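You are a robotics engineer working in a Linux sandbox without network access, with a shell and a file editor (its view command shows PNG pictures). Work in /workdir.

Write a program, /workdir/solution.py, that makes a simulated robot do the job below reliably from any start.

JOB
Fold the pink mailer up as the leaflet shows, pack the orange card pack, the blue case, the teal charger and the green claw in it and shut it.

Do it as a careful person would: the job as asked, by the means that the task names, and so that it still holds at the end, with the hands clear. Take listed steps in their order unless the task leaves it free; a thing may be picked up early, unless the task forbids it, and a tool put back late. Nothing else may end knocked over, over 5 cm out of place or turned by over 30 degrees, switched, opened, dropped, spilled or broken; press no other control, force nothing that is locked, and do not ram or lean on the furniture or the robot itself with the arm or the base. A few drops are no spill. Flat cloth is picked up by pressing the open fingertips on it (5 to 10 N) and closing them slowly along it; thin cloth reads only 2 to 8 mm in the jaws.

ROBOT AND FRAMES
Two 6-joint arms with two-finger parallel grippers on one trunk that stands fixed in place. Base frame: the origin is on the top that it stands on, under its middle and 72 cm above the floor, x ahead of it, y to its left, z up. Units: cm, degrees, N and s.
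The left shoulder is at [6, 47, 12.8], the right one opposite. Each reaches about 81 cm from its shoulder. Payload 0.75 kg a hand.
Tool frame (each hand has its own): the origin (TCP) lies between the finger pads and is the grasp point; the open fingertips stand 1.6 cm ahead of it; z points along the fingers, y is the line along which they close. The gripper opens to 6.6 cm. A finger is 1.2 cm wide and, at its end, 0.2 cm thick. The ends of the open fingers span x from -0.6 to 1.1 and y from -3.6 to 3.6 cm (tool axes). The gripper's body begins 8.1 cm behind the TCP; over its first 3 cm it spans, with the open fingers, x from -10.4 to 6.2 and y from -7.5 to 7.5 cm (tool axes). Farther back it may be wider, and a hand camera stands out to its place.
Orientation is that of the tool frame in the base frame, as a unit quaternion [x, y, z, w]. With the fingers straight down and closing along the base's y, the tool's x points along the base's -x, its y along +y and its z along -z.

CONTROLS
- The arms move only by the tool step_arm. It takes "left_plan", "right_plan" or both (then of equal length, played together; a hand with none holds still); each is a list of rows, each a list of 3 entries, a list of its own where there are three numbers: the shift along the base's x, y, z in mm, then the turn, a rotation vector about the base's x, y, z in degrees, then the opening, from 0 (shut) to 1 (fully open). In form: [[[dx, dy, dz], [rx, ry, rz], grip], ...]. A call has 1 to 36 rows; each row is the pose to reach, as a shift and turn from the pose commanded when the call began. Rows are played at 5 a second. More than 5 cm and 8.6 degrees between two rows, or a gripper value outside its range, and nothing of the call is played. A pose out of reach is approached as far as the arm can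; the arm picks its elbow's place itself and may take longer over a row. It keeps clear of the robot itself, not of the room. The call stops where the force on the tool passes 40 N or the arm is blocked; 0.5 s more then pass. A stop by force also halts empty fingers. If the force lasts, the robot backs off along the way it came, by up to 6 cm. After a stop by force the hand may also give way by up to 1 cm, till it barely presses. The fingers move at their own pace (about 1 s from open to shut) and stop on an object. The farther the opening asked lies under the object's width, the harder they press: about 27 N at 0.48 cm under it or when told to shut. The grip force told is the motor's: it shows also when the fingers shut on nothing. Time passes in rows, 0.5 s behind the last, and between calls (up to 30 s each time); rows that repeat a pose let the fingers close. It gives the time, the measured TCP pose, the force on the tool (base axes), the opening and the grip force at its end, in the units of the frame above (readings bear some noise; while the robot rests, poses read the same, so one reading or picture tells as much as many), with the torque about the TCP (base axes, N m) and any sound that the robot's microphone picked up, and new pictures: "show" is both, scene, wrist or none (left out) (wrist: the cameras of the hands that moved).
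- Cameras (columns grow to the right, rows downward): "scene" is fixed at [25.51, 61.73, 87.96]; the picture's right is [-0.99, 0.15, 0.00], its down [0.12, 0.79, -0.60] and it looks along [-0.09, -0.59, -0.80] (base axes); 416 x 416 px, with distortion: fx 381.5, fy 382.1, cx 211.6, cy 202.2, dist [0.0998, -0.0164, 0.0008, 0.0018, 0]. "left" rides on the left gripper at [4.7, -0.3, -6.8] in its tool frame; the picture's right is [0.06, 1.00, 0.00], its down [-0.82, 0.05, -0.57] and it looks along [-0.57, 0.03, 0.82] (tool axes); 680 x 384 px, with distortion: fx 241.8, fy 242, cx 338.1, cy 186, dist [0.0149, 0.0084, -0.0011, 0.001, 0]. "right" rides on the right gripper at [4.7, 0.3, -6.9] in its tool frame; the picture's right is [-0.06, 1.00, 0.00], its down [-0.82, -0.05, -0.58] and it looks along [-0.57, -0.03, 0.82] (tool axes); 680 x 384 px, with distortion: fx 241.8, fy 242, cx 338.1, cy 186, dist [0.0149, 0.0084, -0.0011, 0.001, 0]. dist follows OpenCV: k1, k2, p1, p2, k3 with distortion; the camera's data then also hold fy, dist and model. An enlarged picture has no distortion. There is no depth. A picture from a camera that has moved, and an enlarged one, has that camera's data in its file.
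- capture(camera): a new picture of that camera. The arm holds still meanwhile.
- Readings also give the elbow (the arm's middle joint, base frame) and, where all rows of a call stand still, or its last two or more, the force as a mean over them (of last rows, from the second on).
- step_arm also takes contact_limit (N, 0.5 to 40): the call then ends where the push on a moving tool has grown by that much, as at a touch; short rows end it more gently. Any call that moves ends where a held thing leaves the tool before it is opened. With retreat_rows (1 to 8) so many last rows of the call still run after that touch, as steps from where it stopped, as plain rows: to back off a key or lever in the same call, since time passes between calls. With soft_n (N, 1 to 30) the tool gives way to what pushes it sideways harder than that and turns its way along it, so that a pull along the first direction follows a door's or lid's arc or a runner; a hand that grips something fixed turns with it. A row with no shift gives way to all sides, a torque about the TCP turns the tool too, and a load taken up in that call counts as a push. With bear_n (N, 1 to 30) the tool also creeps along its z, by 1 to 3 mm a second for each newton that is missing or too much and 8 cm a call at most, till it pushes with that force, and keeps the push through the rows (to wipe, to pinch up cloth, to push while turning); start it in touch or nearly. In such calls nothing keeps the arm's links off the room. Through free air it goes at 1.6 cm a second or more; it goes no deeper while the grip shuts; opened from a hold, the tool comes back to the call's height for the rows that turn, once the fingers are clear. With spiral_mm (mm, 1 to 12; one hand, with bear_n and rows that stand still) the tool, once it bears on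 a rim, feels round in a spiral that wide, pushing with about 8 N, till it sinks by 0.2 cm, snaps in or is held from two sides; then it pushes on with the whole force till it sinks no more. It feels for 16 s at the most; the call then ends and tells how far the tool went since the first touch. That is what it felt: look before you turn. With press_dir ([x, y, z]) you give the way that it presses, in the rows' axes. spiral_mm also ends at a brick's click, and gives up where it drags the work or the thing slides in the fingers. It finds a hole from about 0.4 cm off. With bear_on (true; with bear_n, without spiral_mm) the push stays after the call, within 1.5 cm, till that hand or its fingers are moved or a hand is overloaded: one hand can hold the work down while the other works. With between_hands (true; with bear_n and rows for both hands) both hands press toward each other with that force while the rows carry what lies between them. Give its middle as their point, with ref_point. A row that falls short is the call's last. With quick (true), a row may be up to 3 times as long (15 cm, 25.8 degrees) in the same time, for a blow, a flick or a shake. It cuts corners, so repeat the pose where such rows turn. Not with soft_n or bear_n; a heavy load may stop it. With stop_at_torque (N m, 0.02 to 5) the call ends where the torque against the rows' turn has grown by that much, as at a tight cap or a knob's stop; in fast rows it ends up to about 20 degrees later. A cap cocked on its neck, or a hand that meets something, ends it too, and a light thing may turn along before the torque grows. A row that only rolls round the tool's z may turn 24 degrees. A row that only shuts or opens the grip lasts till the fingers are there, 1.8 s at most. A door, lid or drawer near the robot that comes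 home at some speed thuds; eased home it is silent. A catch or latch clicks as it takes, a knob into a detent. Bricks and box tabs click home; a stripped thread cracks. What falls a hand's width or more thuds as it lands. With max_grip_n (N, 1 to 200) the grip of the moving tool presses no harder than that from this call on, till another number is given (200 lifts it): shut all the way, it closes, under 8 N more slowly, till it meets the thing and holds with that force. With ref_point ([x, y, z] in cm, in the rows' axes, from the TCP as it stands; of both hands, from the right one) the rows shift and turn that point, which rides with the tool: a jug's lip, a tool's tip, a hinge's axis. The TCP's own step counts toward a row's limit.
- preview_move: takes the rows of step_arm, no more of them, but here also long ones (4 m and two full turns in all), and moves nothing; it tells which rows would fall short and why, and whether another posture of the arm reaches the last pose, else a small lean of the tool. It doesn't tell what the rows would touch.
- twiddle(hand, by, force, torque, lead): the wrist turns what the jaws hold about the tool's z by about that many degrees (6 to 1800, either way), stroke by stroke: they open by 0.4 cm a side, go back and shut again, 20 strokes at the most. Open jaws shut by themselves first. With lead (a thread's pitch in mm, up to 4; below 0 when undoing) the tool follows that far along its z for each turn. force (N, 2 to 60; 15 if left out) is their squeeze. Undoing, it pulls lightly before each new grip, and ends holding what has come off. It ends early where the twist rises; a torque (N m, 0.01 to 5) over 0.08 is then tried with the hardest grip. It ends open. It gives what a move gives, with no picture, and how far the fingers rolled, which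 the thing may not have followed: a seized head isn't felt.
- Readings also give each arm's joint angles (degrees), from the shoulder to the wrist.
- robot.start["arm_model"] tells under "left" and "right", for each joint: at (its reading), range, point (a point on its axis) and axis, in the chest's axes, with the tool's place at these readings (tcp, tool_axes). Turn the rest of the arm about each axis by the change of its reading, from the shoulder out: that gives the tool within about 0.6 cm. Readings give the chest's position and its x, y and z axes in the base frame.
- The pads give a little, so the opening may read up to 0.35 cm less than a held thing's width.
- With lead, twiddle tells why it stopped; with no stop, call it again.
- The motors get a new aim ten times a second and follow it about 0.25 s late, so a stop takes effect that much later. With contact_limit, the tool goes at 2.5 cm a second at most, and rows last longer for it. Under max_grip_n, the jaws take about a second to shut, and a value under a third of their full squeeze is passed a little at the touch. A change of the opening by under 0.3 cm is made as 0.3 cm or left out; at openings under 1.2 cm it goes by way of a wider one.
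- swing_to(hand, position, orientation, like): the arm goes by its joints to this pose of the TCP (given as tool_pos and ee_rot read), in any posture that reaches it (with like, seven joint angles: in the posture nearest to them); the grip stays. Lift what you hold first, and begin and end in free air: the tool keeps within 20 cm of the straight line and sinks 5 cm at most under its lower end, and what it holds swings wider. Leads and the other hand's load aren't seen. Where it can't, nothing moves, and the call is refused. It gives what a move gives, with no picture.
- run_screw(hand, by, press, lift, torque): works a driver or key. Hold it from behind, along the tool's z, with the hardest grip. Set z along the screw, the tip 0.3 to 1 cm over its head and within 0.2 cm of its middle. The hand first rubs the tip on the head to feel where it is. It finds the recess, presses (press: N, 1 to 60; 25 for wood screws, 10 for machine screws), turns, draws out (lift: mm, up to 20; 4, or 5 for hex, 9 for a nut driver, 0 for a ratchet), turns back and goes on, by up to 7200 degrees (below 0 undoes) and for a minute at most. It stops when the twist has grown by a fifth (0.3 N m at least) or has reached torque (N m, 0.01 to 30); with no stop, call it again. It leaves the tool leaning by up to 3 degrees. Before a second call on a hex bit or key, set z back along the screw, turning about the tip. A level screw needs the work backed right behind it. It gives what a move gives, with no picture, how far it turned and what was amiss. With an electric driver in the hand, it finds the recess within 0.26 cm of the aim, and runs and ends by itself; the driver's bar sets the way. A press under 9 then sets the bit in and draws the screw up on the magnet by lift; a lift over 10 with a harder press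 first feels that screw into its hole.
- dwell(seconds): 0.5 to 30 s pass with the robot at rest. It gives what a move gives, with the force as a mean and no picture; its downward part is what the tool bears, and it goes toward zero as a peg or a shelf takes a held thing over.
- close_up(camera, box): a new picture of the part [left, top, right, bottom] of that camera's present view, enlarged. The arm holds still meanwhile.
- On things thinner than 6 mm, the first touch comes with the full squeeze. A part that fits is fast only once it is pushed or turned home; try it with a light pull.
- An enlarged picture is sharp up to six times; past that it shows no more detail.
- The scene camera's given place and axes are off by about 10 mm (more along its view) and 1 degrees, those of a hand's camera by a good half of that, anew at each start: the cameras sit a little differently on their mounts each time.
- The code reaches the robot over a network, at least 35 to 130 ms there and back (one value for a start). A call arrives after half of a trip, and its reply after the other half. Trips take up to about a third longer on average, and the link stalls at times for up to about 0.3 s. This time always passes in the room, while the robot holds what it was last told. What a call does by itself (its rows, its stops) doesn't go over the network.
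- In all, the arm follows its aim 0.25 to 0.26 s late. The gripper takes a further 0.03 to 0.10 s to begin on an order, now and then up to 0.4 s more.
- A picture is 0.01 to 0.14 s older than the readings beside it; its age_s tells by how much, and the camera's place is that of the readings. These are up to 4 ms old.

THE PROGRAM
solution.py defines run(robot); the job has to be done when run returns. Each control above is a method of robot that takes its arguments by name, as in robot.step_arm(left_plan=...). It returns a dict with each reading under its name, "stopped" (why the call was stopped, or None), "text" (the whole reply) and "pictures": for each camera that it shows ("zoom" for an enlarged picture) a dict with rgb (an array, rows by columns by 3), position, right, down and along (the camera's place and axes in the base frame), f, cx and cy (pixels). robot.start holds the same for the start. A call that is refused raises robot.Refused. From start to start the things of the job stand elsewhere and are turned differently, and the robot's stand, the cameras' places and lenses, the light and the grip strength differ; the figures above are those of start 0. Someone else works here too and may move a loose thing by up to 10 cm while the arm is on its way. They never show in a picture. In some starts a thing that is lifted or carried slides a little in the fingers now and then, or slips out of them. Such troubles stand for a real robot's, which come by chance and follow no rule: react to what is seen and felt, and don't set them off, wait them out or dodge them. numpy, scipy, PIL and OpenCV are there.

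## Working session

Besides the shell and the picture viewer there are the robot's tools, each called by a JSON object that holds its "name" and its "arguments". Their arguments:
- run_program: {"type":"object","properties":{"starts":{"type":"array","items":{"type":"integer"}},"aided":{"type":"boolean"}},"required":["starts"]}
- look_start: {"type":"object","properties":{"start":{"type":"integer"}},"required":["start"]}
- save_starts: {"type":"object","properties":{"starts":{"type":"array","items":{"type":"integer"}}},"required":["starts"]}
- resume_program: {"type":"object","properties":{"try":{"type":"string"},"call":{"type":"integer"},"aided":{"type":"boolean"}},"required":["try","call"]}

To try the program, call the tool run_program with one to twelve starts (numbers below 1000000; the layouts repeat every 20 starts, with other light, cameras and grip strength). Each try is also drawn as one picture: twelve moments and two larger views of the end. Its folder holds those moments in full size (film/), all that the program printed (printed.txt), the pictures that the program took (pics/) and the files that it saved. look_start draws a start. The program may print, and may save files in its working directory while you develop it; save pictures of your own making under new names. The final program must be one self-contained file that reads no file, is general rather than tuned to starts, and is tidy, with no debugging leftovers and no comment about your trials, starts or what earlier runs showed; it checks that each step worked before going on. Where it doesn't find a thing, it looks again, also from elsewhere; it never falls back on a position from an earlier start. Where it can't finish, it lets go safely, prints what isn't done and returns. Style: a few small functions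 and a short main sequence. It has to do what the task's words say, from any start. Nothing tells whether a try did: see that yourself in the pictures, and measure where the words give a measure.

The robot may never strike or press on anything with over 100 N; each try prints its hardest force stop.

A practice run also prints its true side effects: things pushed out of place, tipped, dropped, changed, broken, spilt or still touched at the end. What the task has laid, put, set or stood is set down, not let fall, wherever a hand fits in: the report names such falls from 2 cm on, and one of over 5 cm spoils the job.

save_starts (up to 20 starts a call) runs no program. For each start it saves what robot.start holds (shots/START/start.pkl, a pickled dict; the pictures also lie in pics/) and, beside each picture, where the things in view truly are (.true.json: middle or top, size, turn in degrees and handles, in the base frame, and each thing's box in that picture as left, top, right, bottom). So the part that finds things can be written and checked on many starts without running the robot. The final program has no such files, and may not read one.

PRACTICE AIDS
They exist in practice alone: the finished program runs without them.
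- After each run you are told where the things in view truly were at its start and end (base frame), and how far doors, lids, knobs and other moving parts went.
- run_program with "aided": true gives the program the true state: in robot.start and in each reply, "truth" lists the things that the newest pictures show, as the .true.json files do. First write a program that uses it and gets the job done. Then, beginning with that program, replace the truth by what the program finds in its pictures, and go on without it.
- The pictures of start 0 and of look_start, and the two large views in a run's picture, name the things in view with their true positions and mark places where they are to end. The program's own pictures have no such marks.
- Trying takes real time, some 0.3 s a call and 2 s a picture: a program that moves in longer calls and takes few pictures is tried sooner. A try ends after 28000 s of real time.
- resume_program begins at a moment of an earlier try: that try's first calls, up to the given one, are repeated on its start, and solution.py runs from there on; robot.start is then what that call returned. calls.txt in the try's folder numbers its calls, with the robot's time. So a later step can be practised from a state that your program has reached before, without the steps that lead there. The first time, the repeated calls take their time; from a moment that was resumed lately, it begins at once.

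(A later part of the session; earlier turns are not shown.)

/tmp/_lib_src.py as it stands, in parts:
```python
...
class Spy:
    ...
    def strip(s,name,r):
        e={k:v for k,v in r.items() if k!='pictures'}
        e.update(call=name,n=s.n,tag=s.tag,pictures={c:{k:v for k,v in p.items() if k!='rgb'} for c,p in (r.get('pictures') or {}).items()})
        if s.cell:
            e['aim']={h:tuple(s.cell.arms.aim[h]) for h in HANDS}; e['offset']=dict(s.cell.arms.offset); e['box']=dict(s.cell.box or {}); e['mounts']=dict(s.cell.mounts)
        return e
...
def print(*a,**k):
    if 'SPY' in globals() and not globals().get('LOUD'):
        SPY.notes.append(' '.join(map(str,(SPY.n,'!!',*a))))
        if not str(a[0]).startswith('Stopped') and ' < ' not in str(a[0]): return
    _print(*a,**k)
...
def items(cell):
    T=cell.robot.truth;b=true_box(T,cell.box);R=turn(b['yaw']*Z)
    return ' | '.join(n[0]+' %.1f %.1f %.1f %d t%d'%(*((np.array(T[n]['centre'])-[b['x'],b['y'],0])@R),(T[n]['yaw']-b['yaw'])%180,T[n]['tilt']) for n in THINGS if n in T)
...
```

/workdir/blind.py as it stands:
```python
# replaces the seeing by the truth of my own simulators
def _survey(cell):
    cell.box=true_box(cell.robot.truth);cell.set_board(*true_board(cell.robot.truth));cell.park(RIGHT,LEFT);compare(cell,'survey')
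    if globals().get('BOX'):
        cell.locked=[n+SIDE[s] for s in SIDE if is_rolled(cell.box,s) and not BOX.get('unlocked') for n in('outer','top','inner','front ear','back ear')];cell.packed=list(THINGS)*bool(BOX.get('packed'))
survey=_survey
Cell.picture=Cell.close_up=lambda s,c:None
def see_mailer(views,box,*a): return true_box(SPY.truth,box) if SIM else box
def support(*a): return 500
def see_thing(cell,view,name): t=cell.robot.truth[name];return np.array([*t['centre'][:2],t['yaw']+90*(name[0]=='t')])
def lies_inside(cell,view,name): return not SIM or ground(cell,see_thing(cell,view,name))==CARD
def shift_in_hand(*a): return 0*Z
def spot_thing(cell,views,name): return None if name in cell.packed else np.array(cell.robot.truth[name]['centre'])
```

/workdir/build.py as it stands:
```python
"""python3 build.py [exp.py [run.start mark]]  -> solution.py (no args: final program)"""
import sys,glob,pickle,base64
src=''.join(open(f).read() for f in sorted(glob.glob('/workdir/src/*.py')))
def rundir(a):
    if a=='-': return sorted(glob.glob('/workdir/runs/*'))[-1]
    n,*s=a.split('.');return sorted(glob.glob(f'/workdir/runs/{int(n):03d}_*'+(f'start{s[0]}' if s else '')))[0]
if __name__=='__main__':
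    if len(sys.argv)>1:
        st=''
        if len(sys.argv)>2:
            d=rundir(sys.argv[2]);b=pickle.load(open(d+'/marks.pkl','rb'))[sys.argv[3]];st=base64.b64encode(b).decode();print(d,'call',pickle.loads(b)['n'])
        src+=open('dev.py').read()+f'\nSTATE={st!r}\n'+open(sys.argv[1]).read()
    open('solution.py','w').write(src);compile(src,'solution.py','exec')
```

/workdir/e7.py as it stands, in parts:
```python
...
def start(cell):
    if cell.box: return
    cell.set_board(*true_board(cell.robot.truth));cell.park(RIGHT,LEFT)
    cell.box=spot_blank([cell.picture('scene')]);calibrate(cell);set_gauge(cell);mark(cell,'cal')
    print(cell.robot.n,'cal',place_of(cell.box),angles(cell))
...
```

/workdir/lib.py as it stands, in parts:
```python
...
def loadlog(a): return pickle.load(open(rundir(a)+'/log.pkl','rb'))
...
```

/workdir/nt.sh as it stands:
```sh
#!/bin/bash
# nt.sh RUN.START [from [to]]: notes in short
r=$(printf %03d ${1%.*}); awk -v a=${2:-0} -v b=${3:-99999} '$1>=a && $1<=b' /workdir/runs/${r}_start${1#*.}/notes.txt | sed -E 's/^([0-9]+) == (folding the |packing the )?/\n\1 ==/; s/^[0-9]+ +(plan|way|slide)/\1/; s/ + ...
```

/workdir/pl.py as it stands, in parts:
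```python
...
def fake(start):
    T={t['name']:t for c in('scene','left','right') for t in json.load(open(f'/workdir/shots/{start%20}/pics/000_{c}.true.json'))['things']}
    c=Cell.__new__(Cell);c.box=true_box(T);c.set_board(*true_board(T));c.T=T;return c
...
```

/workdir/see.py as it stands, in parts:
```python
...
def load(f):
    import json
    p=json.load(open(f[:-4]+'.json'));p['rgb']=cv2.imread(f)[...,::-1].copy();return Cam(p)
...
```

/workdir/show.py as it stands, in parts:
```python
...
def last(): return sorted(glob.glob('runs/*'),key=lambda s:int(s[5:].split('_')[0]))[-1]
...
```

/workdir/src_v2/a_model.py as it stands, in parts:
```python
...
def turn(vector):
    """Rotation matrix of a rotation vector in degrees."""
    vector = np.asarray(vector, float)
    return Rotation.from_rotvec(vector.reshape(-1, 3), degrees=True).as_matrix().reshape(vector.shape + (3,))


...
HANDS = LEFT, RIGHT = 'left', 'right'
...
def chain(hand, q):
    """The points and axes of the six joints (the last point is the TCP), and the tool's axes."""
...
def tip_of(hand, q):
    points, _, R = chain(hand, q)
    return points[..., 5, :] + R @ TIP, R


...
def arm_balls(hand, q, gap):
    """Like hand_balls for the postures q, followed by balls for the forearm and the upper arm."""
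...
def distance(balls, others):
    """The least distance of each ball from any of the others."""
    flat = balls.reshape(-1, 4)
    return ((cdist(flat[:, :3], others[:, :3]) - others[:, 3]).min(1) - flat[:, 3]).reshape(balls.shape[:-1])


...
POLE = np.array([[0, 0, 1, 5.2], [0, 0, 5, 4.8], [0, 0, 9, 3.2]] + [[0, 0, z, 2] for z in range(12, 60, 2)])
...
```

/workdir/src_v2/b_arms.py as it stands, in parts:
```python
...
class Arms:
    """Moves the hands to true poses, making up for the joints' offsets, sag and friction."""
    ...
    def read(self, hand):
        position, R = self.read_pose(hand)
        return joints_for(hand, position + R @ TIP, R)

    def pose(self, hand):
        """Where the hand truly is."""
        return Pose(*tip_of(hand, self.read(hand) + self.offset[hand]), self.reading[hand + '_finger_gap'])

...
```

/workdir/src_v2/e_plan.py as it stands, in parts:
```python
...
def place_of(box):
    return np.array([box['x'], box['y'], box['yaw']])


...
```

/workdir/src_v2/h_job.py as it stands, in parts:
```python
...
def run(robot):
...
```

```bash
cd /workdir; cat > nt.py <<'E'
"""nt.py RUN.START [from [to]]: notes in short"""
import sys,re,build
lo,hi=(list(map(int,sys.argv[2:]))+[99999])[:2] if len(sys.argv)>2 else (0,99999)
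o='';last={};e0=None
for l in open(build.rundir(sys.argv[1])+'/notes.txt' if sys.argv[1]!='s' else 'sim/notes.txt'):
    n,k,*w=l.split();t=''
    if k=='==': t='\n'+n+' '+' '.join(w[:-1]).split(' the ')[-1].upper()+':'
    elif k in('look','survey','GLANCE'):
        t=f' {k[0].upper()}{n}'+('' if last.get('p')and max(abs(int(a)-int(b)) for a,b in zip(last['p'],w[:3]))<2 else '(%s)'%','.join(w[:3]));last['p']=w[:3]
        if w[3:4]==['e']:
            e=list(map(float,w[4:7]));w=w[:3]+w[7:]
            if e0 is None or max(abs(e[0]-e0[0]),abs(e[1]-e0[1]),abs(e[2])/6)>.35: t+=' E%.1f,%.1f,%.0f'%tuple(e)
            e0=e0 or e
        for a in w[3:]:
            m=re.match(r'([a-z]+[+-]|fr|ba|li|tu)(-?\d+)(?:\((.*)\))?$',a) if a[:2] not in('fr','ba','li','tu') else re.match(r'(..)(-?\d+)(?:\((.*)\))?$',a)
            v=int(m[2]);tr=int(m[3]) if m[3] not in('?',None) else None;old=last.get(m[1],(0,0))
            if abs(v-old[0])>6 or (tr is not None and abs(tr-old[1])>6):
                t+=f' {m[1]}={v}'+('?' if tr is None else f'({tr})' if abs(tr-v)>4 else '');last[m[1]]=v,v if tr is None else tr
    elif k=='plan': t=f' P{w[0]}{w[1]}{w[3][1:-1]},{w[5][1:-1]}'
    elif k=='slide': t=' S(%s)'%','.join(w);last['p']=w
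    elif k=='way': t=''.join(w[2:])+(f'#{w[0]}' if w[0]!='13' else '')+(f'~{w[1]}' if float(w[1])<1 else '')
    elif k=='!!': t=f' <{n} '+' '.join(w).split(': ',1)[-1][:44]+'>'
    elif k=='o': t=' {'+'|'.join(p.strip() for p in ' '.join([k]+w).split('|') if abs(float(p.split()[1]))<11 and abs(float(p.split()[2]))<7)+'}'
    elif k!='board': t=' '+' '.join([k]+w)
    if lo<=int(n)<=hi: o+=t
print(sys.argv[1],o)
E
for s in 21 22 24 25; do python3 nt.py 41.$s; done
```

```text
41.21  S64(22,-15,46) E0.2,-0.1,-0
64 FRONT: P0.28r0,169 L77 fr=20
77 FRONT: P0.39r0,311 L99 fr=88 fe+=0(-19) fe-=-1(-19)
99 BACK EAR+: P0.22l3,112 L112 P0.20l3,112 L125 P0.19l3,112 L138 be+=23
138 BACK EAR+: S(20,-20,55)r L149 P0.03l0,238 L171 be+=90
171 BACK EAR-: S(20,-20,14)r L182 P0.08r3,168 L195 P0.08r3,168 L208 P0.08r3,168 L221 P0.09r3,168 L234 P0.16r3,168 L247 fe-=-9(-19) be-=21
247 BACK EAR-: P0.15r0,239 L269 be-=90
269 BACK: S(12,-10,-112)r~-0.7 <275 stopped in row 36 (right hand): the force on> L295(21,-22,27) E6.9,-5.5,-47 <295 the mailer cannot be made out. Not done: fol>
41.22  S64(19,-8,117) E0.2,0.0,-0
64 FRONT: S(22,-8,147)lr~-2.4 L75(22,-8,142) P0.09l2,167 L88 fr=21
88 FRONT: P0.24l2,214 L110 fr=87 fe+=-1(-13) fe-=-4(-13)
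110 BACK EAR-: P0.08r1,161 L123 be-=22
123 BACK EAR-: P0.03r0,121 L145 be-=91
145 BACK EAR+: S(24,-2,181)l L156 P0.10r0,153 L171 be+=21
171 BACK EAR+: S(22,4,191)l L182 P0.04r2,110 <187 a pose is out of reach> L198 fe+=-11 P0.09r2,113 <203 a pose is out of reach> L214 S(23,5,192)l L225 S(23,5,192)l L236 P0.81r4,126 L258 be+=104(94)
258 BACK: S(22,-4,222)l L269 P0.01r0,8 L291 ba=36
291 FRONT EAR-: P0.34l3,0 L314 fe-=90
314 FRONT EAR+: S(24,-14,112)r L325 P0.05l0,3 L347 fe+=94
347 LOCKING A SIDE: S(16,-14,232)r L358 P0.04l3,22 L372 be+=97(91) o-=16? P0.68l5,3 L390 ba=84? o-=90 t-=90(70) i-=90(107) P0.01l1, L404(16,-12,232) t-=90(80) i-=91(99)
404 LOCKING A SIDE: S(22,-10,292)r L415 P0.07r0,109 L429 o+=16? S(14,-8,410)r L439 S(16,-8,419)r L449 P0.25l3,116 L467 o+=49? t+=55 i+=55 P0.27l3,116 <478 stopped in row 25 (right hand): the force on> L489 t+=44(26) i+=46(65) S(13,-9,419)r L500(13,-9,416) P0.41l3,116 <510 stopped in row 4 (left hand): the held thing> L521 t+=53(31) i+=54(76) S(15,-3,426)r L532 P0.62l5,116 <543 stopped in row 24 (right hand): the force on> L554(14,-5,424) t+=47(19) P1.10l3,116 <565 stopped in row 9 (right hand): the force on > L576 P0.86l3,116 <587 stopped in row 9 (right hand): the force on > L598(13,-8,423) S(22,-4,583)l L609(22,-4,581) P0.98r4,122 L627 t+=52(30) <627 locking a side did not work. Not done: fold >
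41.24  S63(17,-26,47) E-0.4,-0.4,-1
63 FRONT: S(16,-22,77)lr L74(16,-24,71) P0.41r3,199 L88 P0.29r3,199 L101 fr=16
101 FRONT: S(18,-22,70)r L112 P0.25r5,308 L135 fr=86 fe+=-1(-14) fe-=1(-14)
135 BACK EAR+: P0.13l3,172 L150 be+=24
150 BACK EAR+: P0.07l5,238 L172 be+=90
172 BACK EAR-: S(14,-24,8)r L183 P0.08r1,173 L198 fe+=-12? P0.08r1,173 L213 be-=21
213 BACK EAR-: P0.04r11,243 L237 fe-=-11 be-=89
237 BACK: S(10,-14,-110)r~-1.3 L249(11,-18,-102) fe-=-11(-93) S(10,-14,-112)r L260(11,-18,-105) P1.70r1,5 L282 ba=38?
282 FRONT EAR-: S(18,-12,-225)r~-0.2 L293(18,-12,-222) fe+=-9 fe-=-11(-75) P0.03r0,4 L315 fe-=90(-75)
315 FRONT EAR+: S(26,-16,-242)r L326 P0.04l0,3 L348 fe+=93
348 LOCKING A SIDE: S(18,-10,-201)r L359 P0.09r1,51 L373 o-=15 i-=7? S(26,-12,-243)r L384 P1.18r1,5 L402 ba=91 o-=89? t-=90(84) i-=90?
402 LOCKING A SIDE: S(14,-22,-291)r L413 P0.04l3,17 L427 o+=16? i+=7 S(10,-12,-291)r L438 P0.48l3,116 L456 o+=89 t+=90 i+=90(85)
456 ORANGE CARD PACK: S(18,0,-232)r L469 P0.01l4, L485 {o -4.3 0.6 1.3 89 t0}
485 BLUE CASE: P0.02l2, <493 stopped in row 33 (left hand): the held thin> L504 P0.13l2, L524 {o -6.3 0.8 1.3 85 t0|b 6.1 1.1 1.3 92 t0}
524 TEAL CHARGER: put r 37 7 tilt32 P0.07l2, L557 E-0.0,-0.4,-1 {o -6.3 0.8 1.3 86 t0|b 6.4 1.1 1.3 93 t0|t -2.0 1.6 1.4 176 t0}
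557 GREEN CLAW: <564 the green claw could not be picked up> L575 <581 the green claw could not be picked up> L592 E-0.0,-0.4,-1 <599 the green claw could not be picked up> L610 E-0.0,-0.4,-1 <616 the green claw could not be picked up> L627 E-0.0,-0.4,-1 <633 the green claw could not be picked up> L644 E-0.0,-0.4,-1 <651 the green claw could not be picked up> L662 E-0.0,-0.4,-1 <669 the green claw could not be picked up> L680 E-0.0,-0.4,-1 <680 packing the green claw did not work. Not don>
41.25  S64(18,-19,65) E0.4,0.1,1
64 FRONT: S(18,-22,65)r~0.6 L74(18,-22,63) P0.26r1,206 L88 fr=18?
88 FRONT: P0.38r5,308 L111 fr=89 fe+=0(-20) fe-=0(-19)
111 BACK EAR+: P0.06l3,136 L126 be+=25
126 BACK EAR+: P0.09l0,238 L148 be+=89
148 BACK EAR-: S(14,-24,11)r L159(17,-22,18) fe-=-1(-66) P0.08r3,173 L172 fe-=-1(-57) be-=22
172 BACK EAR-: P0.08r13,239 L196 be-=91
196 BACK: S(10,-14,-111)r#5~-0.7 L207(17,-26,-13) fe-=-1(-115) S(10,-14,-113) <207 neither hand can slide the mailer> L217(17,-26,-13) S(11,-15,-103) <217 neither hand can slide the mailer> L226(17,-26,-13) S(11,-13,-113) <226 neither hand can slide the mailer> L237(17,-26,-13) S(10,-13,-113) <237 neither hand can slide the mailer> L246(17,-26,-13) S(12,-14,-113)r#3~-0.2 L257(16,-26,-19) fe-=-1(-69) S(12,-14,-109) <257 neither hand can slide the mailer> L266(16,-26,-19) <266 folding the back did not work. Not done: fol>
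```

```bash
cd /workdir; for s in 27 32 38 39; do python3 nt.py 41.$s; done
```

```text
41.27  S64(24,-21,74) E0.0,0.3,-0
64 FRONT: P0.33r1,206 L76 fr=18
76 FRONT: P0.22r5,308 L98(22,-21,72) fr=87 fe+=0(-17) fe-=-1(-17)
98 BACK EAR+: P0.07l2,133 L112 be+=23
112 BACK EAR+: P0.05l5,238 L134 be+=89
134 BACK EAR-: S(24,-4,132)r L145 P0.03r1,124 L158 P0.03r1,121 L171 be-=23
171 BACK EAR-: P0.03r0,129 L193 be-=91
193 BACK: S(12,-10,252)r~0.8 L204 fe+=-8(-17) P0.10r0,8 L226 ba=36?
226 FRONT EAR-: S(10,-14,232)r L237 fe+=-16? P0.10l0,4 L259 fe-=91
259 FRONT EAR+: S(30,-14,123)r L271 P0.04l0,3 L293 fe+=92
293 LOCKING A SIDE: S(20,-10,134)r L304 S(20,-10,134)r L315 P0.04r1,124 L329 o-=16? S(26,-8,124)r L340 P0.76r1,5 G344(26,-9,122) ba=91 L358 o-=89? t-=90 i-=90?
358 LOCKING A SIDE: S(22,-20,82)r L368 P0.04l3,7 L381 o+=16? S(12,-10,62)r L392 P0.26l3,116 L410 o+=90? t+=90 i+=90?
410 ORANGE CARD PACK: S(20,2,123)r L423 P0.00l2, L438 {o -4.0 0.6 1.3 89 t0}
438 BLUE CASE: P0.00l2, L456 {o -6.0 0.9 1.3 85 t0|b 6.6 1.1 1.3 92 t0}
456 TEAL CHARGER: <462 the teal charger could not be picked up> L473 <479 the teal charger could not be picked up> L490 <496 the teal charger could not be picked up> L507 <513 the teal charger could not be picked up> L524 <529 the teal charger could not be picked up> L540 <546 the teal charger could not be picked up> L557 <563 the teal charger could not be picked up> L574 <574 packing the teal charger did not work. Not d>
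41.32  S62(28,-4,84) E0.2,-0.1,-1
62 FRONT: S(26,-8,54)lr L73(27,-9,58) P0.09r2,166 L86 fr=22
86 FRONT: P0.21r0,208 L108 fr=89 fe+=0(-24) fe-=0(-24)
108 BACK EAR+: P0.03l3,112 L121 P0.03l3,112 L134 P0.03l3,112 L147 P0.04l3,112 L160 be+=23
160 BACK EAR+: S(28,-14,57)r L171 P0.03l0,238 L193 be+=90
193 BACK EAR-: S(22,-12,36)r L204 P0.03r3,130 L217 P0.03r3,130 L230 P0.03r3,130 L243 P0.04r3,130 L256 P0.04r3,130 L269 be-=21
269 BACK EAR-: S(28,-14,26)r L280 P0.03r0,239 L302 be-=88
302 BACK: S(28,-8,-44)r L313 P0.01l7,121 L335 ba=35
335 FRONT EAR+: P0.03r0,3 L357 fe+=92
357 FRONT EAR-: S(32,-14,-73)r L368(32,-13,-67) P0.05l0,4 L390 fe-=91
390 LOCKING A SIDE: S(34,-14,-87)r L401 P0.04l3,22 L425(55,14,-53) E-1.8,38.8,18 o-=90? t-=42? i-=42? <425 the mailer cannot be made out> L446(55,18,-16) E-1.0,43.3,55 <446 the mailer cannot be made out. Not done: fol>
41.38  S65(24,-20,20) E-0.3,0.1,-0
65 FRONT: P0.35r1,205 L77 P0.36r1,205 L90 P0.39r1,204 L103 fr=21?
103 FRONT: P0.42r2,205 L125 fr=87 fe-=0(-15)
125 BACK EAR-: P0.21r3,168 L138 P0.25r3,168 L151 be-=22
151 BACK EAR-: S(20,-20,20)r L162 P0.04r1,239 L184 be-=91
184 BACK EAR+: S(22,-20,49)r L195 fe-=-11 P0.03l3,138 L208 be+=24
208 BACK EAR+: S(24,-24,48)r L219 P0.04l2,238 L241 be+=90
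241 BACK: S(12,-10,-102)r#11~-0.2 L252(16,-17,-79) fe+=-1(-15) fe-=-14(-44) S(12,-10,-109)r~0.7 <257 stopped in row 12 (right hand): the force on> L268(15,-16,-101) fe-=-14(-85) S(13,-11,-101)r L279(15,-16,-96) S(13,-11,-106)r L290(15,-16,-102) fe-=-14(-93) P1.19r0,5 L312 ba=39? fe+=-8(-14)
312 FRONT EAR-: S(12,-12,-132)r L323 fe-=-14(-80) P0.05l1,4 L345 fe-=121(-80)
345 FRONT EAR+: S(26,-16,-241)r L357 P0.03l0,3 L379 fe+=92
379 LOCKING A SIDE: S(18,-10,-221)r L390 P0.04r1,120 L404 o-=15? i-=7 S(26,-10,-242)r L415 P0.58r1,5 L433 ba=91 o-=90? t-=90 i-=90
433 LOCKING A SIDE: S(26,-22,-272)r L444 fe-=90? P0.04l3,4 <446 a pose is out of reach> L457 P0.16l3,122 <459 a pose is out of reach> L469 P0.11l1,7 <471 a pose is out of reach> L481 P0.30l2,7 <483 a pose is out of reach> L493 P0.26l1,7 <495 a pose is out of reach> L505 P0.25l2,7 <507 a pose is out of reach> L517 P0.56l1,122 <519 a pose is out of reach> L529 P0.38l1,4 <531 a pose is out of reach> L541 <541 locking a side did not work. Not done: fold >
41.39  S63(13,-28,59) E0.5,-0.0,0
63 FRONT: S(12,-24,89)lr L75(12,-25,83) P0.37r3,199 L88 P0.45r3,199 L102(10,-25,80) S(12,-24,100)lr L115(11,-25,95) P0.38r3,199 L128 fr=30(22)
128 FRONT: S(18,-26,94)r <133 stopped in row 3 (right hand): the force on > L144(11,-25,94) S(19,-25,94)r L155(17,-24,93) S(15,-29,93)r L166 S(17,-27,92)r L177 P0.39r5,311 L199 fr=89 fe+=0(-26) fe-=0(-26)
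199 BACK EAR+: S(22,-24,51)r~0.6 L210 P0.14l3,136 L224 P0.14l3,136 L239 be+=24
239 BACK EAR+: S(18,-10,150)r~-0.3 L250 P0.11r4,159 L273 be+=92
273 BACK EAR-: P0.12r1,157 L286 P0.09r1,157 L299 P0.11r1,157 L312 P0.17r1,157 L325 be-=21
325 BACK EAR-: P0.15r10,117 L347 be-=90
347 BACK: S(40,-4,228)r~0.5 L358 P0.70r0,11 L380 ba=36
380 FRONT EAR+: P0.32r0,3 L402 fe+=93
402 FRONT EAR-: S(18,-10,137)r~0.2 L413(19,-10,143) P0.27r0,4 G417 L436 fe-=90
436 LOCKING A SIDE: S(16,-10,164)l L448 P0.08r1,122 L462 o-=15? S(38,-10,233)r L473 P0.54l5,3 L491 ba=91? o-=89? t-=90(83) i-=90(97)
491 LOCKING A SIDE: S(8,-22,73)r#12 L502(10,-21,86) P0.45l3,17 L516 P0.43l3,17 L530 o+=14? i+=7(14) S(18,-8,-34)r L541 P1.12r2,116 L560 o+=50? t+=51(32) i+=52(70) S(12,-10,-145)r#12~-0.2 <566 stopped in row 14 (right hand): the force on> L577(15,-11,-69) S(11,-11,-139)r~0.5 L588 P0.60r5,116 L607 P0.59r5,116 L626 P0.59r5,116 L644 P0.77r3,116 L662 <662 locking a side did not work. Not done: fold >
```

```bash
cd /workdir; python3 - <<'E'
exec(open('lib.py').read())
for r in ('41.28','41.22','41.38','41.39','41.21'):
    k=0
    for e in loadlog(r):
        if 'out of reach' in e.get('text','') or e.get('stopped'):
            k+=1
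            if k>2 and not e.get('stopped'): continue
            t=[l for l in e['text'].split('\n') if 'out of reach' in l or 'stopped' in l][0]
            print(r,e['n'],t[:260 if 'reach' in t else 120])
            if 'reach' in t:
              for h in HANDS: print('    ',h[0],np.degrees(e['aim'][h][0]-e['offset'][h]).round(),e[h+'_joint angles'],e[h+'_tool_pos'])
print({j['range'][0]:j['range'][1] for j in loadlog('41.28')[0]['arm_model']['left']['joints']} if 'joints' in loadlog('41.28')[0]['arm_model']['left'] else loadlog('41.28')[0]['arm_model']['left']['range'])
E
/usr/bin/time -v python3 fake.py 0 2>&1 | grep -E "Maximum res"; ls runs/041_start28/film | tail -4
```

```text
08_1045s.png
09_1363s.png
10_1684s.png
11_1981s.pngTraceback (most recent call last):
  File "<stdin>", line 1, in <module>
  File "<string>", line 4, in <module>
  File "/tmp/_lib_src.py", line 11, in <module>
    from scipy.optimize import least_squares
    from ._optimize import *
    from scipy.linalg import cholesky, issymmetric, LinAlgError
    from ._cythonized_array_utils import *
  File "scipy/linalg/_cythonized_array_utils.pyx", line 11, in init scipy.linalg._cythonized_array_utils
    from scipy._lib._array_api import (Array, array_namespace, is_lazy_array,
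                                       is_numpy, is_marray, xp_result_device,
                                       xp_size, xp_result_type)
    from scipy._lib.array_api_compat import (
    ...<11 lines>...
    )
    from numpy import *  # noqa: F403  # pyright: ignore[reportWildcardImportFromLibrary]
    ^^^^^^^^^^^^^^^^^^^
  File "<frozen importlib._bootstrap>", line 1418, in _handle_fromlist
  File "<frozen importlib._bootstrap>", line 1420, in _handle_fromlist
    import numpy.f2py as f2py
    from . import diagnose, f2py2e
    from . import (
    ...<8 lines>...
    )
    from .crackfortran import markoutercomma
    from pathlib import Path
    from ._local import *
    import ntpath
  File "<frozen importlib._bootstrap>", line 1360, in _find_and_load
  File "<frozen importlib._bootstrap>", line 1331, in _find_and_load_unlocked
  File "<frozen importlib._bootstrap>", line 935, in _load_unlocked
  File "<frozen importlib._bootstrap>", line 1176, in exec_module
  File "<frozen ntpath>", line 172, in <module>
  File "/workdir/nt.py", line 5, in <module>
    for l in open(build.rundir(sys.argv[1])+'/notes.txt' if sys.argv[1]!='s' else 'sim/notes.txt'):
                                                            ~~~~~~~~^^^
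IndexError: list index out of range
```

```bash
cd /workdir; mv nt.py no.py; rm nt.sh; cat > st.py <<'E'
"""st.py RUN.START...: stops and out-of-reach texts"""
exec(open('lib.py').read())
for r in sys.argv[1:]:
    k=0
    for e in loadlog(r):
        if 'out of reach' in e.get('text','') or e.get('stopped'):
            k+=1
            if k>2 and not e.get('stopped'): continue
            t=[l for l in e['text'].split('\n') if 'out of reach' in l or 'stopped' in l][0]
            print(r,e['n'],t[:260 if 'reach' in t else 100])
            if 'reach' in t:
              for h in HANDS: print('    ',h[0],np.degrees(e['aim'][h][0]-e['offset'][h]).round(),e[h+'_joint angles'],e[h+'_tool_pos'])
E
python3 st.py 41.28 41.22 41.38 41.39 41.21 2>&1 | tail -40; python3 - <<'E' 2>&1 | tail -3
import pickle,resource,subprocess
S=pickle.load(open('shots/0/start.pkl','rb'));print(str(S['arm_model']['left'])[:700])
subprocess.run('python3 fake.py 0 >/dev/null',shell=True);print(resource.getrusage(resource.RUSAGE_CHILDREN).ru_maxrss/1e3,'MB')
E
```

```text
41.28 185 left hand out of reach, approached as far as the arm can: row 26 (row 26: the arm would meet the robot's body; short by 0.4 cm and 0.0 degrees)
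     l [-76.  22. 117. -94.  25. 119.] [75.4, 21.5, 0.0, 117.0, 92.6, 25.8, -117.2] [9.88, -2.26, 2.84]
     r [ 43.  15. 113.   7.  61. 133.] [42.9, 15.4, 0.0, 112.9, 7.0, 60.7, 133.0] [29.6, -22.15, 1.93]
41.28 202 left hand out of reach, approached as far as the arm can: row 26 (row 26: the arm would meet the robot's body; short by 0.4 cm and 0.0 degrees)
     l [-76.  22. 117. -94.  25. 118.] [75.5, 21.5, 0.0, 117.0, 93.2, 25.7, -117.6] [9.85, -2.31, 2.87]
     r [ 32.  19. 112.  26.  67. 142.] [32.2, 19.0, 0.0, 112.4, 26.4, 66.5, 141.3] [29.55, -22.51, 1.8]
41.22 187 right hand out of reach, approached as far as the arm can: row 35 (row 35: the arm would meet the robot's body; short by 2.1 cm and 2.0 degrees)
     l [-60.  34.  80. -10.  70.  18.] [59.6, 34.3, 0.0, 80.4, 9.7, 70.0, -18.3] [27.31, 4.4, 1.99]
     r [116.  15. 125. -62.  50. 126.] [114.1, 13.7, 0.0, 125.4, -61.6, 50.9, 123.3] [4.05, -9.31, 3.53]
41.22 203 right hand out of reach, approached as far as the arm can: row 35 (row 35: the arm would meet the robot's body; short by 2.6 cm and 3.0 degrees)
     l [-59.  30.  87. -11.  62. -10.] [59.3, 30.3, 0.0, 87.6, 11.0, 61.9, 9.9] [27.15, 4.91, 1.95]
     r [116.  15. 125. -62.  49. 126.] [113.0, 13.4, 0.0, 124.9, -61.3, 51.0, 121.8] [4.71, -9.0, 3.9]
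41.22 478 stopped in row 25 (right hand): the force on the tool passed its limit at 47 N (the readings are fro
41.22 510 stopped in row 4 (left hand): the held thing left the tool; the commanded pose is now the measured o
41.22 543 stopped in row 24 (right hand): the force on the tool passed its limit at 49 N (the readings are fro
41.22 565 stopped in row 9 (right hand): the force on the tool passed its limit at 48 N (the readings are from
41.22 587 stopped in row 9 (right hand): the force on the tool passed its limit at 48 N (the readings are from
41.38 257 stopped in row 12 (right hand): the force on the tool passed its limit at 40 N (the readings are fro
41.38 446 right hand out of reach, approached as far as the arm can: row 6 (row 6: the arm can't take that pose from this posture; short by 2.4 cm and 6.0 degrees)
     l [ -1. -22. 108.   2.  87.   0.] [1.2, -22.0, 0.0, 108.0, -2.5, 86.6, -0.2] [32.76, 47.31, 25.16]
     r [ 45.  -2. 121.  10.  58.  11.] [78.5, -59.8, 0.0, 111.6, -9.5, 82.8, 63.9] [12.14, -33.27, 37.81]
41.39 133 stopped in row 3 (right hand): the force on the tool passed its limit at 40 N (the readings are from
41.39 566 stopped in row 14 (right hand): the force on the tool passed its limit at 40 N (the readings are fro
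41.21 275 stopped in row 36 (right hand): the force on the tool passed its limit at 40 N (the readings are fro
{'at': [18.89, -11.18, 0.0, 88.04, -0.05, 103.57, 18.82], 'range': [[-175.0, 175.0], [-104.0, 70.0], [0.0, 0.0], [2.0, 178.0], [-175.0, 175.0], [-105.0, 126.0], [-175.0, 175.0]], 'point': [[6.0, 47.0, -4.8], [6.0, 47.0, 0.0], [6.0, 47.0, 0.0], [6.02, 46.99, 30.59], [24.45, 40.69, 35.14], [33.66, 37.53, 37.41], [33.59, 37.57, 26.94]], 'axis': [[0.0, 0.0, -1.0], [0.3237, 0.9461, 0.0], [0.0, 0.0, 0.0], [0.3237, 0.9461, 0.0], [-0.9214, 0.3152, -0.2274], [0.3235, 0.9462, 0.0009], [0.0067, -0.0032, 1.0]], 'slides': [False, False, False, False, False, False, False], 'tcp': [33.54, 37.6, 17.44], 'tool_axes': [[-1.0, 0.0001, 0.0059], [0.0002, 1.0, 0.0032], [-0.0059, 0.0032, -1.0]]}
695.62 MB
```

View /workdir/runs/041_start28/film.png

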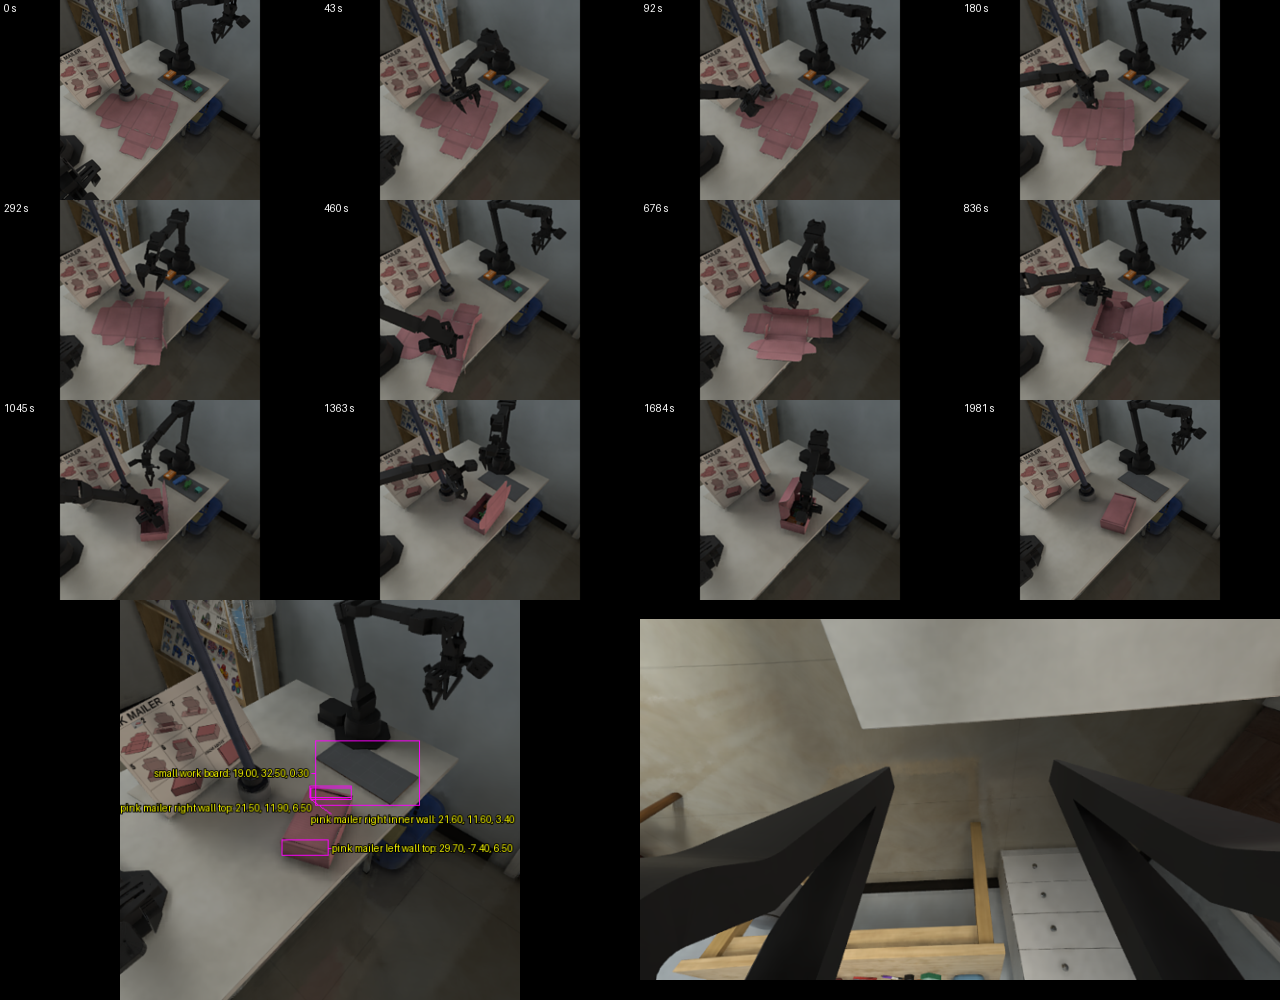

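```bash
cd /workdir; python3 - <<'E' 2>&1 | tail -50
exec(open('lib.py').read())
A=Arms.__new__(Arms)
for r,n,h in (('41.28',185,LEFT),('41.28',220,LEFT),('41.22',187,RIGHT),('41.22',203,RIGHT)):
    e=[e for e in loadlog(r) if e['n']==n][0];A.reading=e
    for q in (A.read(h),A.read(h)+e['offset'][h]):
        B=arm_balls(h,q,0);d=distance(B,POLE);i=d.argsort()[:3];print(r,n,i,d[i],B[i[0]],end=' || ')
    print(chain(h,A.read(h))[0][4])
# pries
for r,ns in (('41.32',(108,160)),('41.21',(171,247))):
    for e in loadlog(r):
        if ns[0]<=e['n']<=ns[1] and e['tag']:
            T={t['name']:t for t in e['truth']};A.reading=e;A.offset=e['offset'];h=LEFT if e['tag'][-1]=='l' else RIGHT
            b=e['box'];R=turn(b['yaw']*Z);c=place_of(b)*[1,1,0];p=A.pose(h);f=min((p.tip+s*p.R[:,1]*p.gap/2 for s in(1,-1)),key=lambda v:v[2]);a=tip_of(h,e['aim'][h][0])[0]
            print(r,e['n'],e['tag'],(f-c)@R,'err',(p.tip-a)@R,'F',np.array(e[h+'_wrist_force'])@R,'ask',e['aim'][h][2]@R,[t['now'] for k,t in T.items() if 'back ear' in k],*([T['pink mailer']['centre'][:2],T['pink mailer']['yaw']] if 'pink mailer' in T else []))
E
```

```text
41.28 185 [8 7 6] [2.69 2.75 3.12] [6.55 5.9  8.53 2.  ] || 41.28 185 [8 7 6] [3.01 3.1  3.46] [6.84 6.17 8.36 2.  ] || [15.18 11.74 16.07]
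41.28 220 [8 7 6] [2.38 2.71 3.19] [6.62 5.41 8.36 2.  ] || 41.28 220 [8 7 6] [2.7  3.05 3.53] [6.91 5.69 8.2  2.  ] || [15.27 11.24 15.89]
41.22 187 [ 3  2 12] [3.04 3.22 3.36] [  0.44 -10.01   7.1    2.4 ] || 41.22 187 [12  3  2] [3.   3.18 3.57] [-3.8  -7.94  9.31  2.  ] || [ -7.32 -17.32  17.87]
41.22 203 [ 3 12  2] [2.84 2.97 3.08] [ 1.08 -9.68  7.46  2.4 ] || 41.22 203 [12  3  2] [2.63 3.02 3.46] [-3.16 -7.58  9.63  2.  ] || [ -6.77 -16.91  18.21]
41.32 114 be+ l [17.27  9.23  0.49] err [-0.53  0.04 -4.37] F [ 0.58 -2.23  4.8 ] ask [0. 0. 0.] [0.2, 0.0] [26.1, -8.3] 58.0
41.32 115 be+ l [17.71  9.23  4.94] err [-0.08  0.04  0.09] F [ -4.66 -11.92  -3.4 ] ask [0. 0. 0.] [0.2, 0.0] [26.1, -8.4] 58.0
41.32 127 be+ l [17.33  9.24  0.42] err [-0.47  0.04 -4.44] F [ 0.44 -2.92  4.9 ] ask [0. 0. 0.] [0.0, 0.1] [26.0, -8.5] 58.0
41.32 128 be+ l [17.66  9.23  5.01] err [-0.15  0.02  0.15] F [ -4.29 -12.08  -3.1 ] ask [0. 0. 0.] [0.2, 0.1] [26.0, -8.6] 58.0
41.32 140 be+ l [17.31  9.23  0.42] err [-0.49  0.03 -4.43] F [ 0.81 -2.57  4.5 ] ask [0. 0. 0.] [0.0, 0.1] [25.8, -8.8] 58.0
41.32 141 be+ l [17.68  9.15  4.94] err [-0.12 -0.06  0.08] F [ -4.38 -12.65  -3.3 ] ask [0. 0. 0.] [0.4, 0.1] [25.8, -8.8] 58.0
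41.32 153 be+ l [17.38  9.16  0.44] err [-0.42 -0.04 -4.42] F [ 0.25 -3.17  4.2 ] ask [0. 0. 0.] [9.4, 0.1] [25.7, -9.2] 58.0
41.32 154 be+ l [17.77  9.09  4.82] err [-0.04 -0.11 -0.05] F [ -4.4  -11.85  -3.9 ] ask [0. 0. 0.] [22.8, 0.1] [25.7, -9.2] 58.0
41.21 172 slide [-7.21  4.8  22.05] err [-0.08 -0.2  -0.1 ] F [5.86 1.81 2.6 ] ask [0. 0. 0.] [0.1, 89.8] [19.9, -20.1] 54.0
41.21 173 slide [-11.71 -23.52  23.39] err [ 0.03  0.09 -0.04] F [-5.21  6.6  -8.  ] ask [0. 0. 0.] [0.1] [19.9, -20.1] 54.0
41.21 174 slide [ 3.12 -9.08  8.89] err [ 0.13 -0.12  0.17] F [ 2.14 -0.04  4.5 ] ask [0. 0. 0.] [89.8] [19.9, -20.1] 54.0
41.21 175 slide [ 3.04 -6.43  3.71] err [ 0.04  0.07 -0.07] F [ 7.51  0.92 17.7 ] ask [ 0.  0. -5.] [89.8] [19.9, -20.1] 54.0
41.21 176 slide [-1.55 -6.68  3.73] err [ 0.14  0.03 -0.06] F [12.6 -1.8  1.5] ask [ 0.  0. -5.] [89.7] [19.8, -19.9] 15.0
41.21 177 slide [ 2.93 -4.42  9.74] err [-0.09  0.08 -0.02] F [ 0.48  0.29 -9.  ] ask [0. 0. 0.] [89.7] [19.8, -19.9] 15.0
41.21 188 be- r [-17.29   9.27   0.5 ] err [ 0.5   0.07 -4.35] F [-1.51  1.74  4.6 ] ask [0. 0. 0.] [0.5, 89.6] [20.3, -19.6] 15.0
41.21 189 be- r [-17.8    9.25   4.94] err [-0.    0.04  0.08] F [  2.55 -10.07  -0.5 ] ask [0. 0. 0.] [89.6, 0.3] [20.4, -19.6] 15.0
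41.21 201 be- r [-17.26   9.19   0.41] err [ 0.53 -0.   -4.44] F [-1.19 -0.2   4.4 ] ask [0. 0. 0.] [0.6, 89.5] [21.0, -19.3] 16.0
41.21 202 be- r [-17.73   9.09   4.76] err [ 0.06 -0.11 -0.1 ] F [ 1.98 -4.57 -5.8 ] ask [0. 0. 0.] [89.5, 0.0] [21.0, -19.3] 16.0
41.21 214 be- r [-17.29   9.22   0.44] err [ 0.51  0.01 -4.43] F [-1.07  2.48  5.6 ] ask [0. 0. 0.] [0.7, 89.4] [21.7, -18.9] 16.0
41.21 215 be- r [-17.75   9.16   4.75] err [ 0.04 -0.04 -0.11] F [ 1.31 -2.75 -7.6 ] ask [0. 0. 0.] [89.4, 0.1] [21.7, -18.9] 16.0
41.21 227 be- r [-17.28   9.22   0.47] err [ 0.52  0.01 -4.39] F [-0.68  2.69  6.1 ] ask [0. 0. 0.] [0.0, 89.3] [22.6, -18.5] 17.0
41.21 228 be- r [-17.74   9.17   4.87] err [ 0.05 -0.04  0.01] F [ 0.78 -0.54 -9.3 ] ask [0. 0. 0.] [89.3, 1.2] [22.6, -18.5] 17.0
41.21 240 be- r [-17.25   9.25   0.52] err [ 0.55  0.05 -4.34] F [-1.47  3.06  6.4 ] ask [0. 0. 0.] [11.7, 89.2] [23.1, -18.3] 18.0
41.21 241 be- r [-17.71   9.2    4.85] err [ 0.08 -0.   -0.01] F [ 0.6  -0.08 -9.  ] ask [0. 0. 0.] [21.1, 89.2] [23.1, -18.2] 18.0
```

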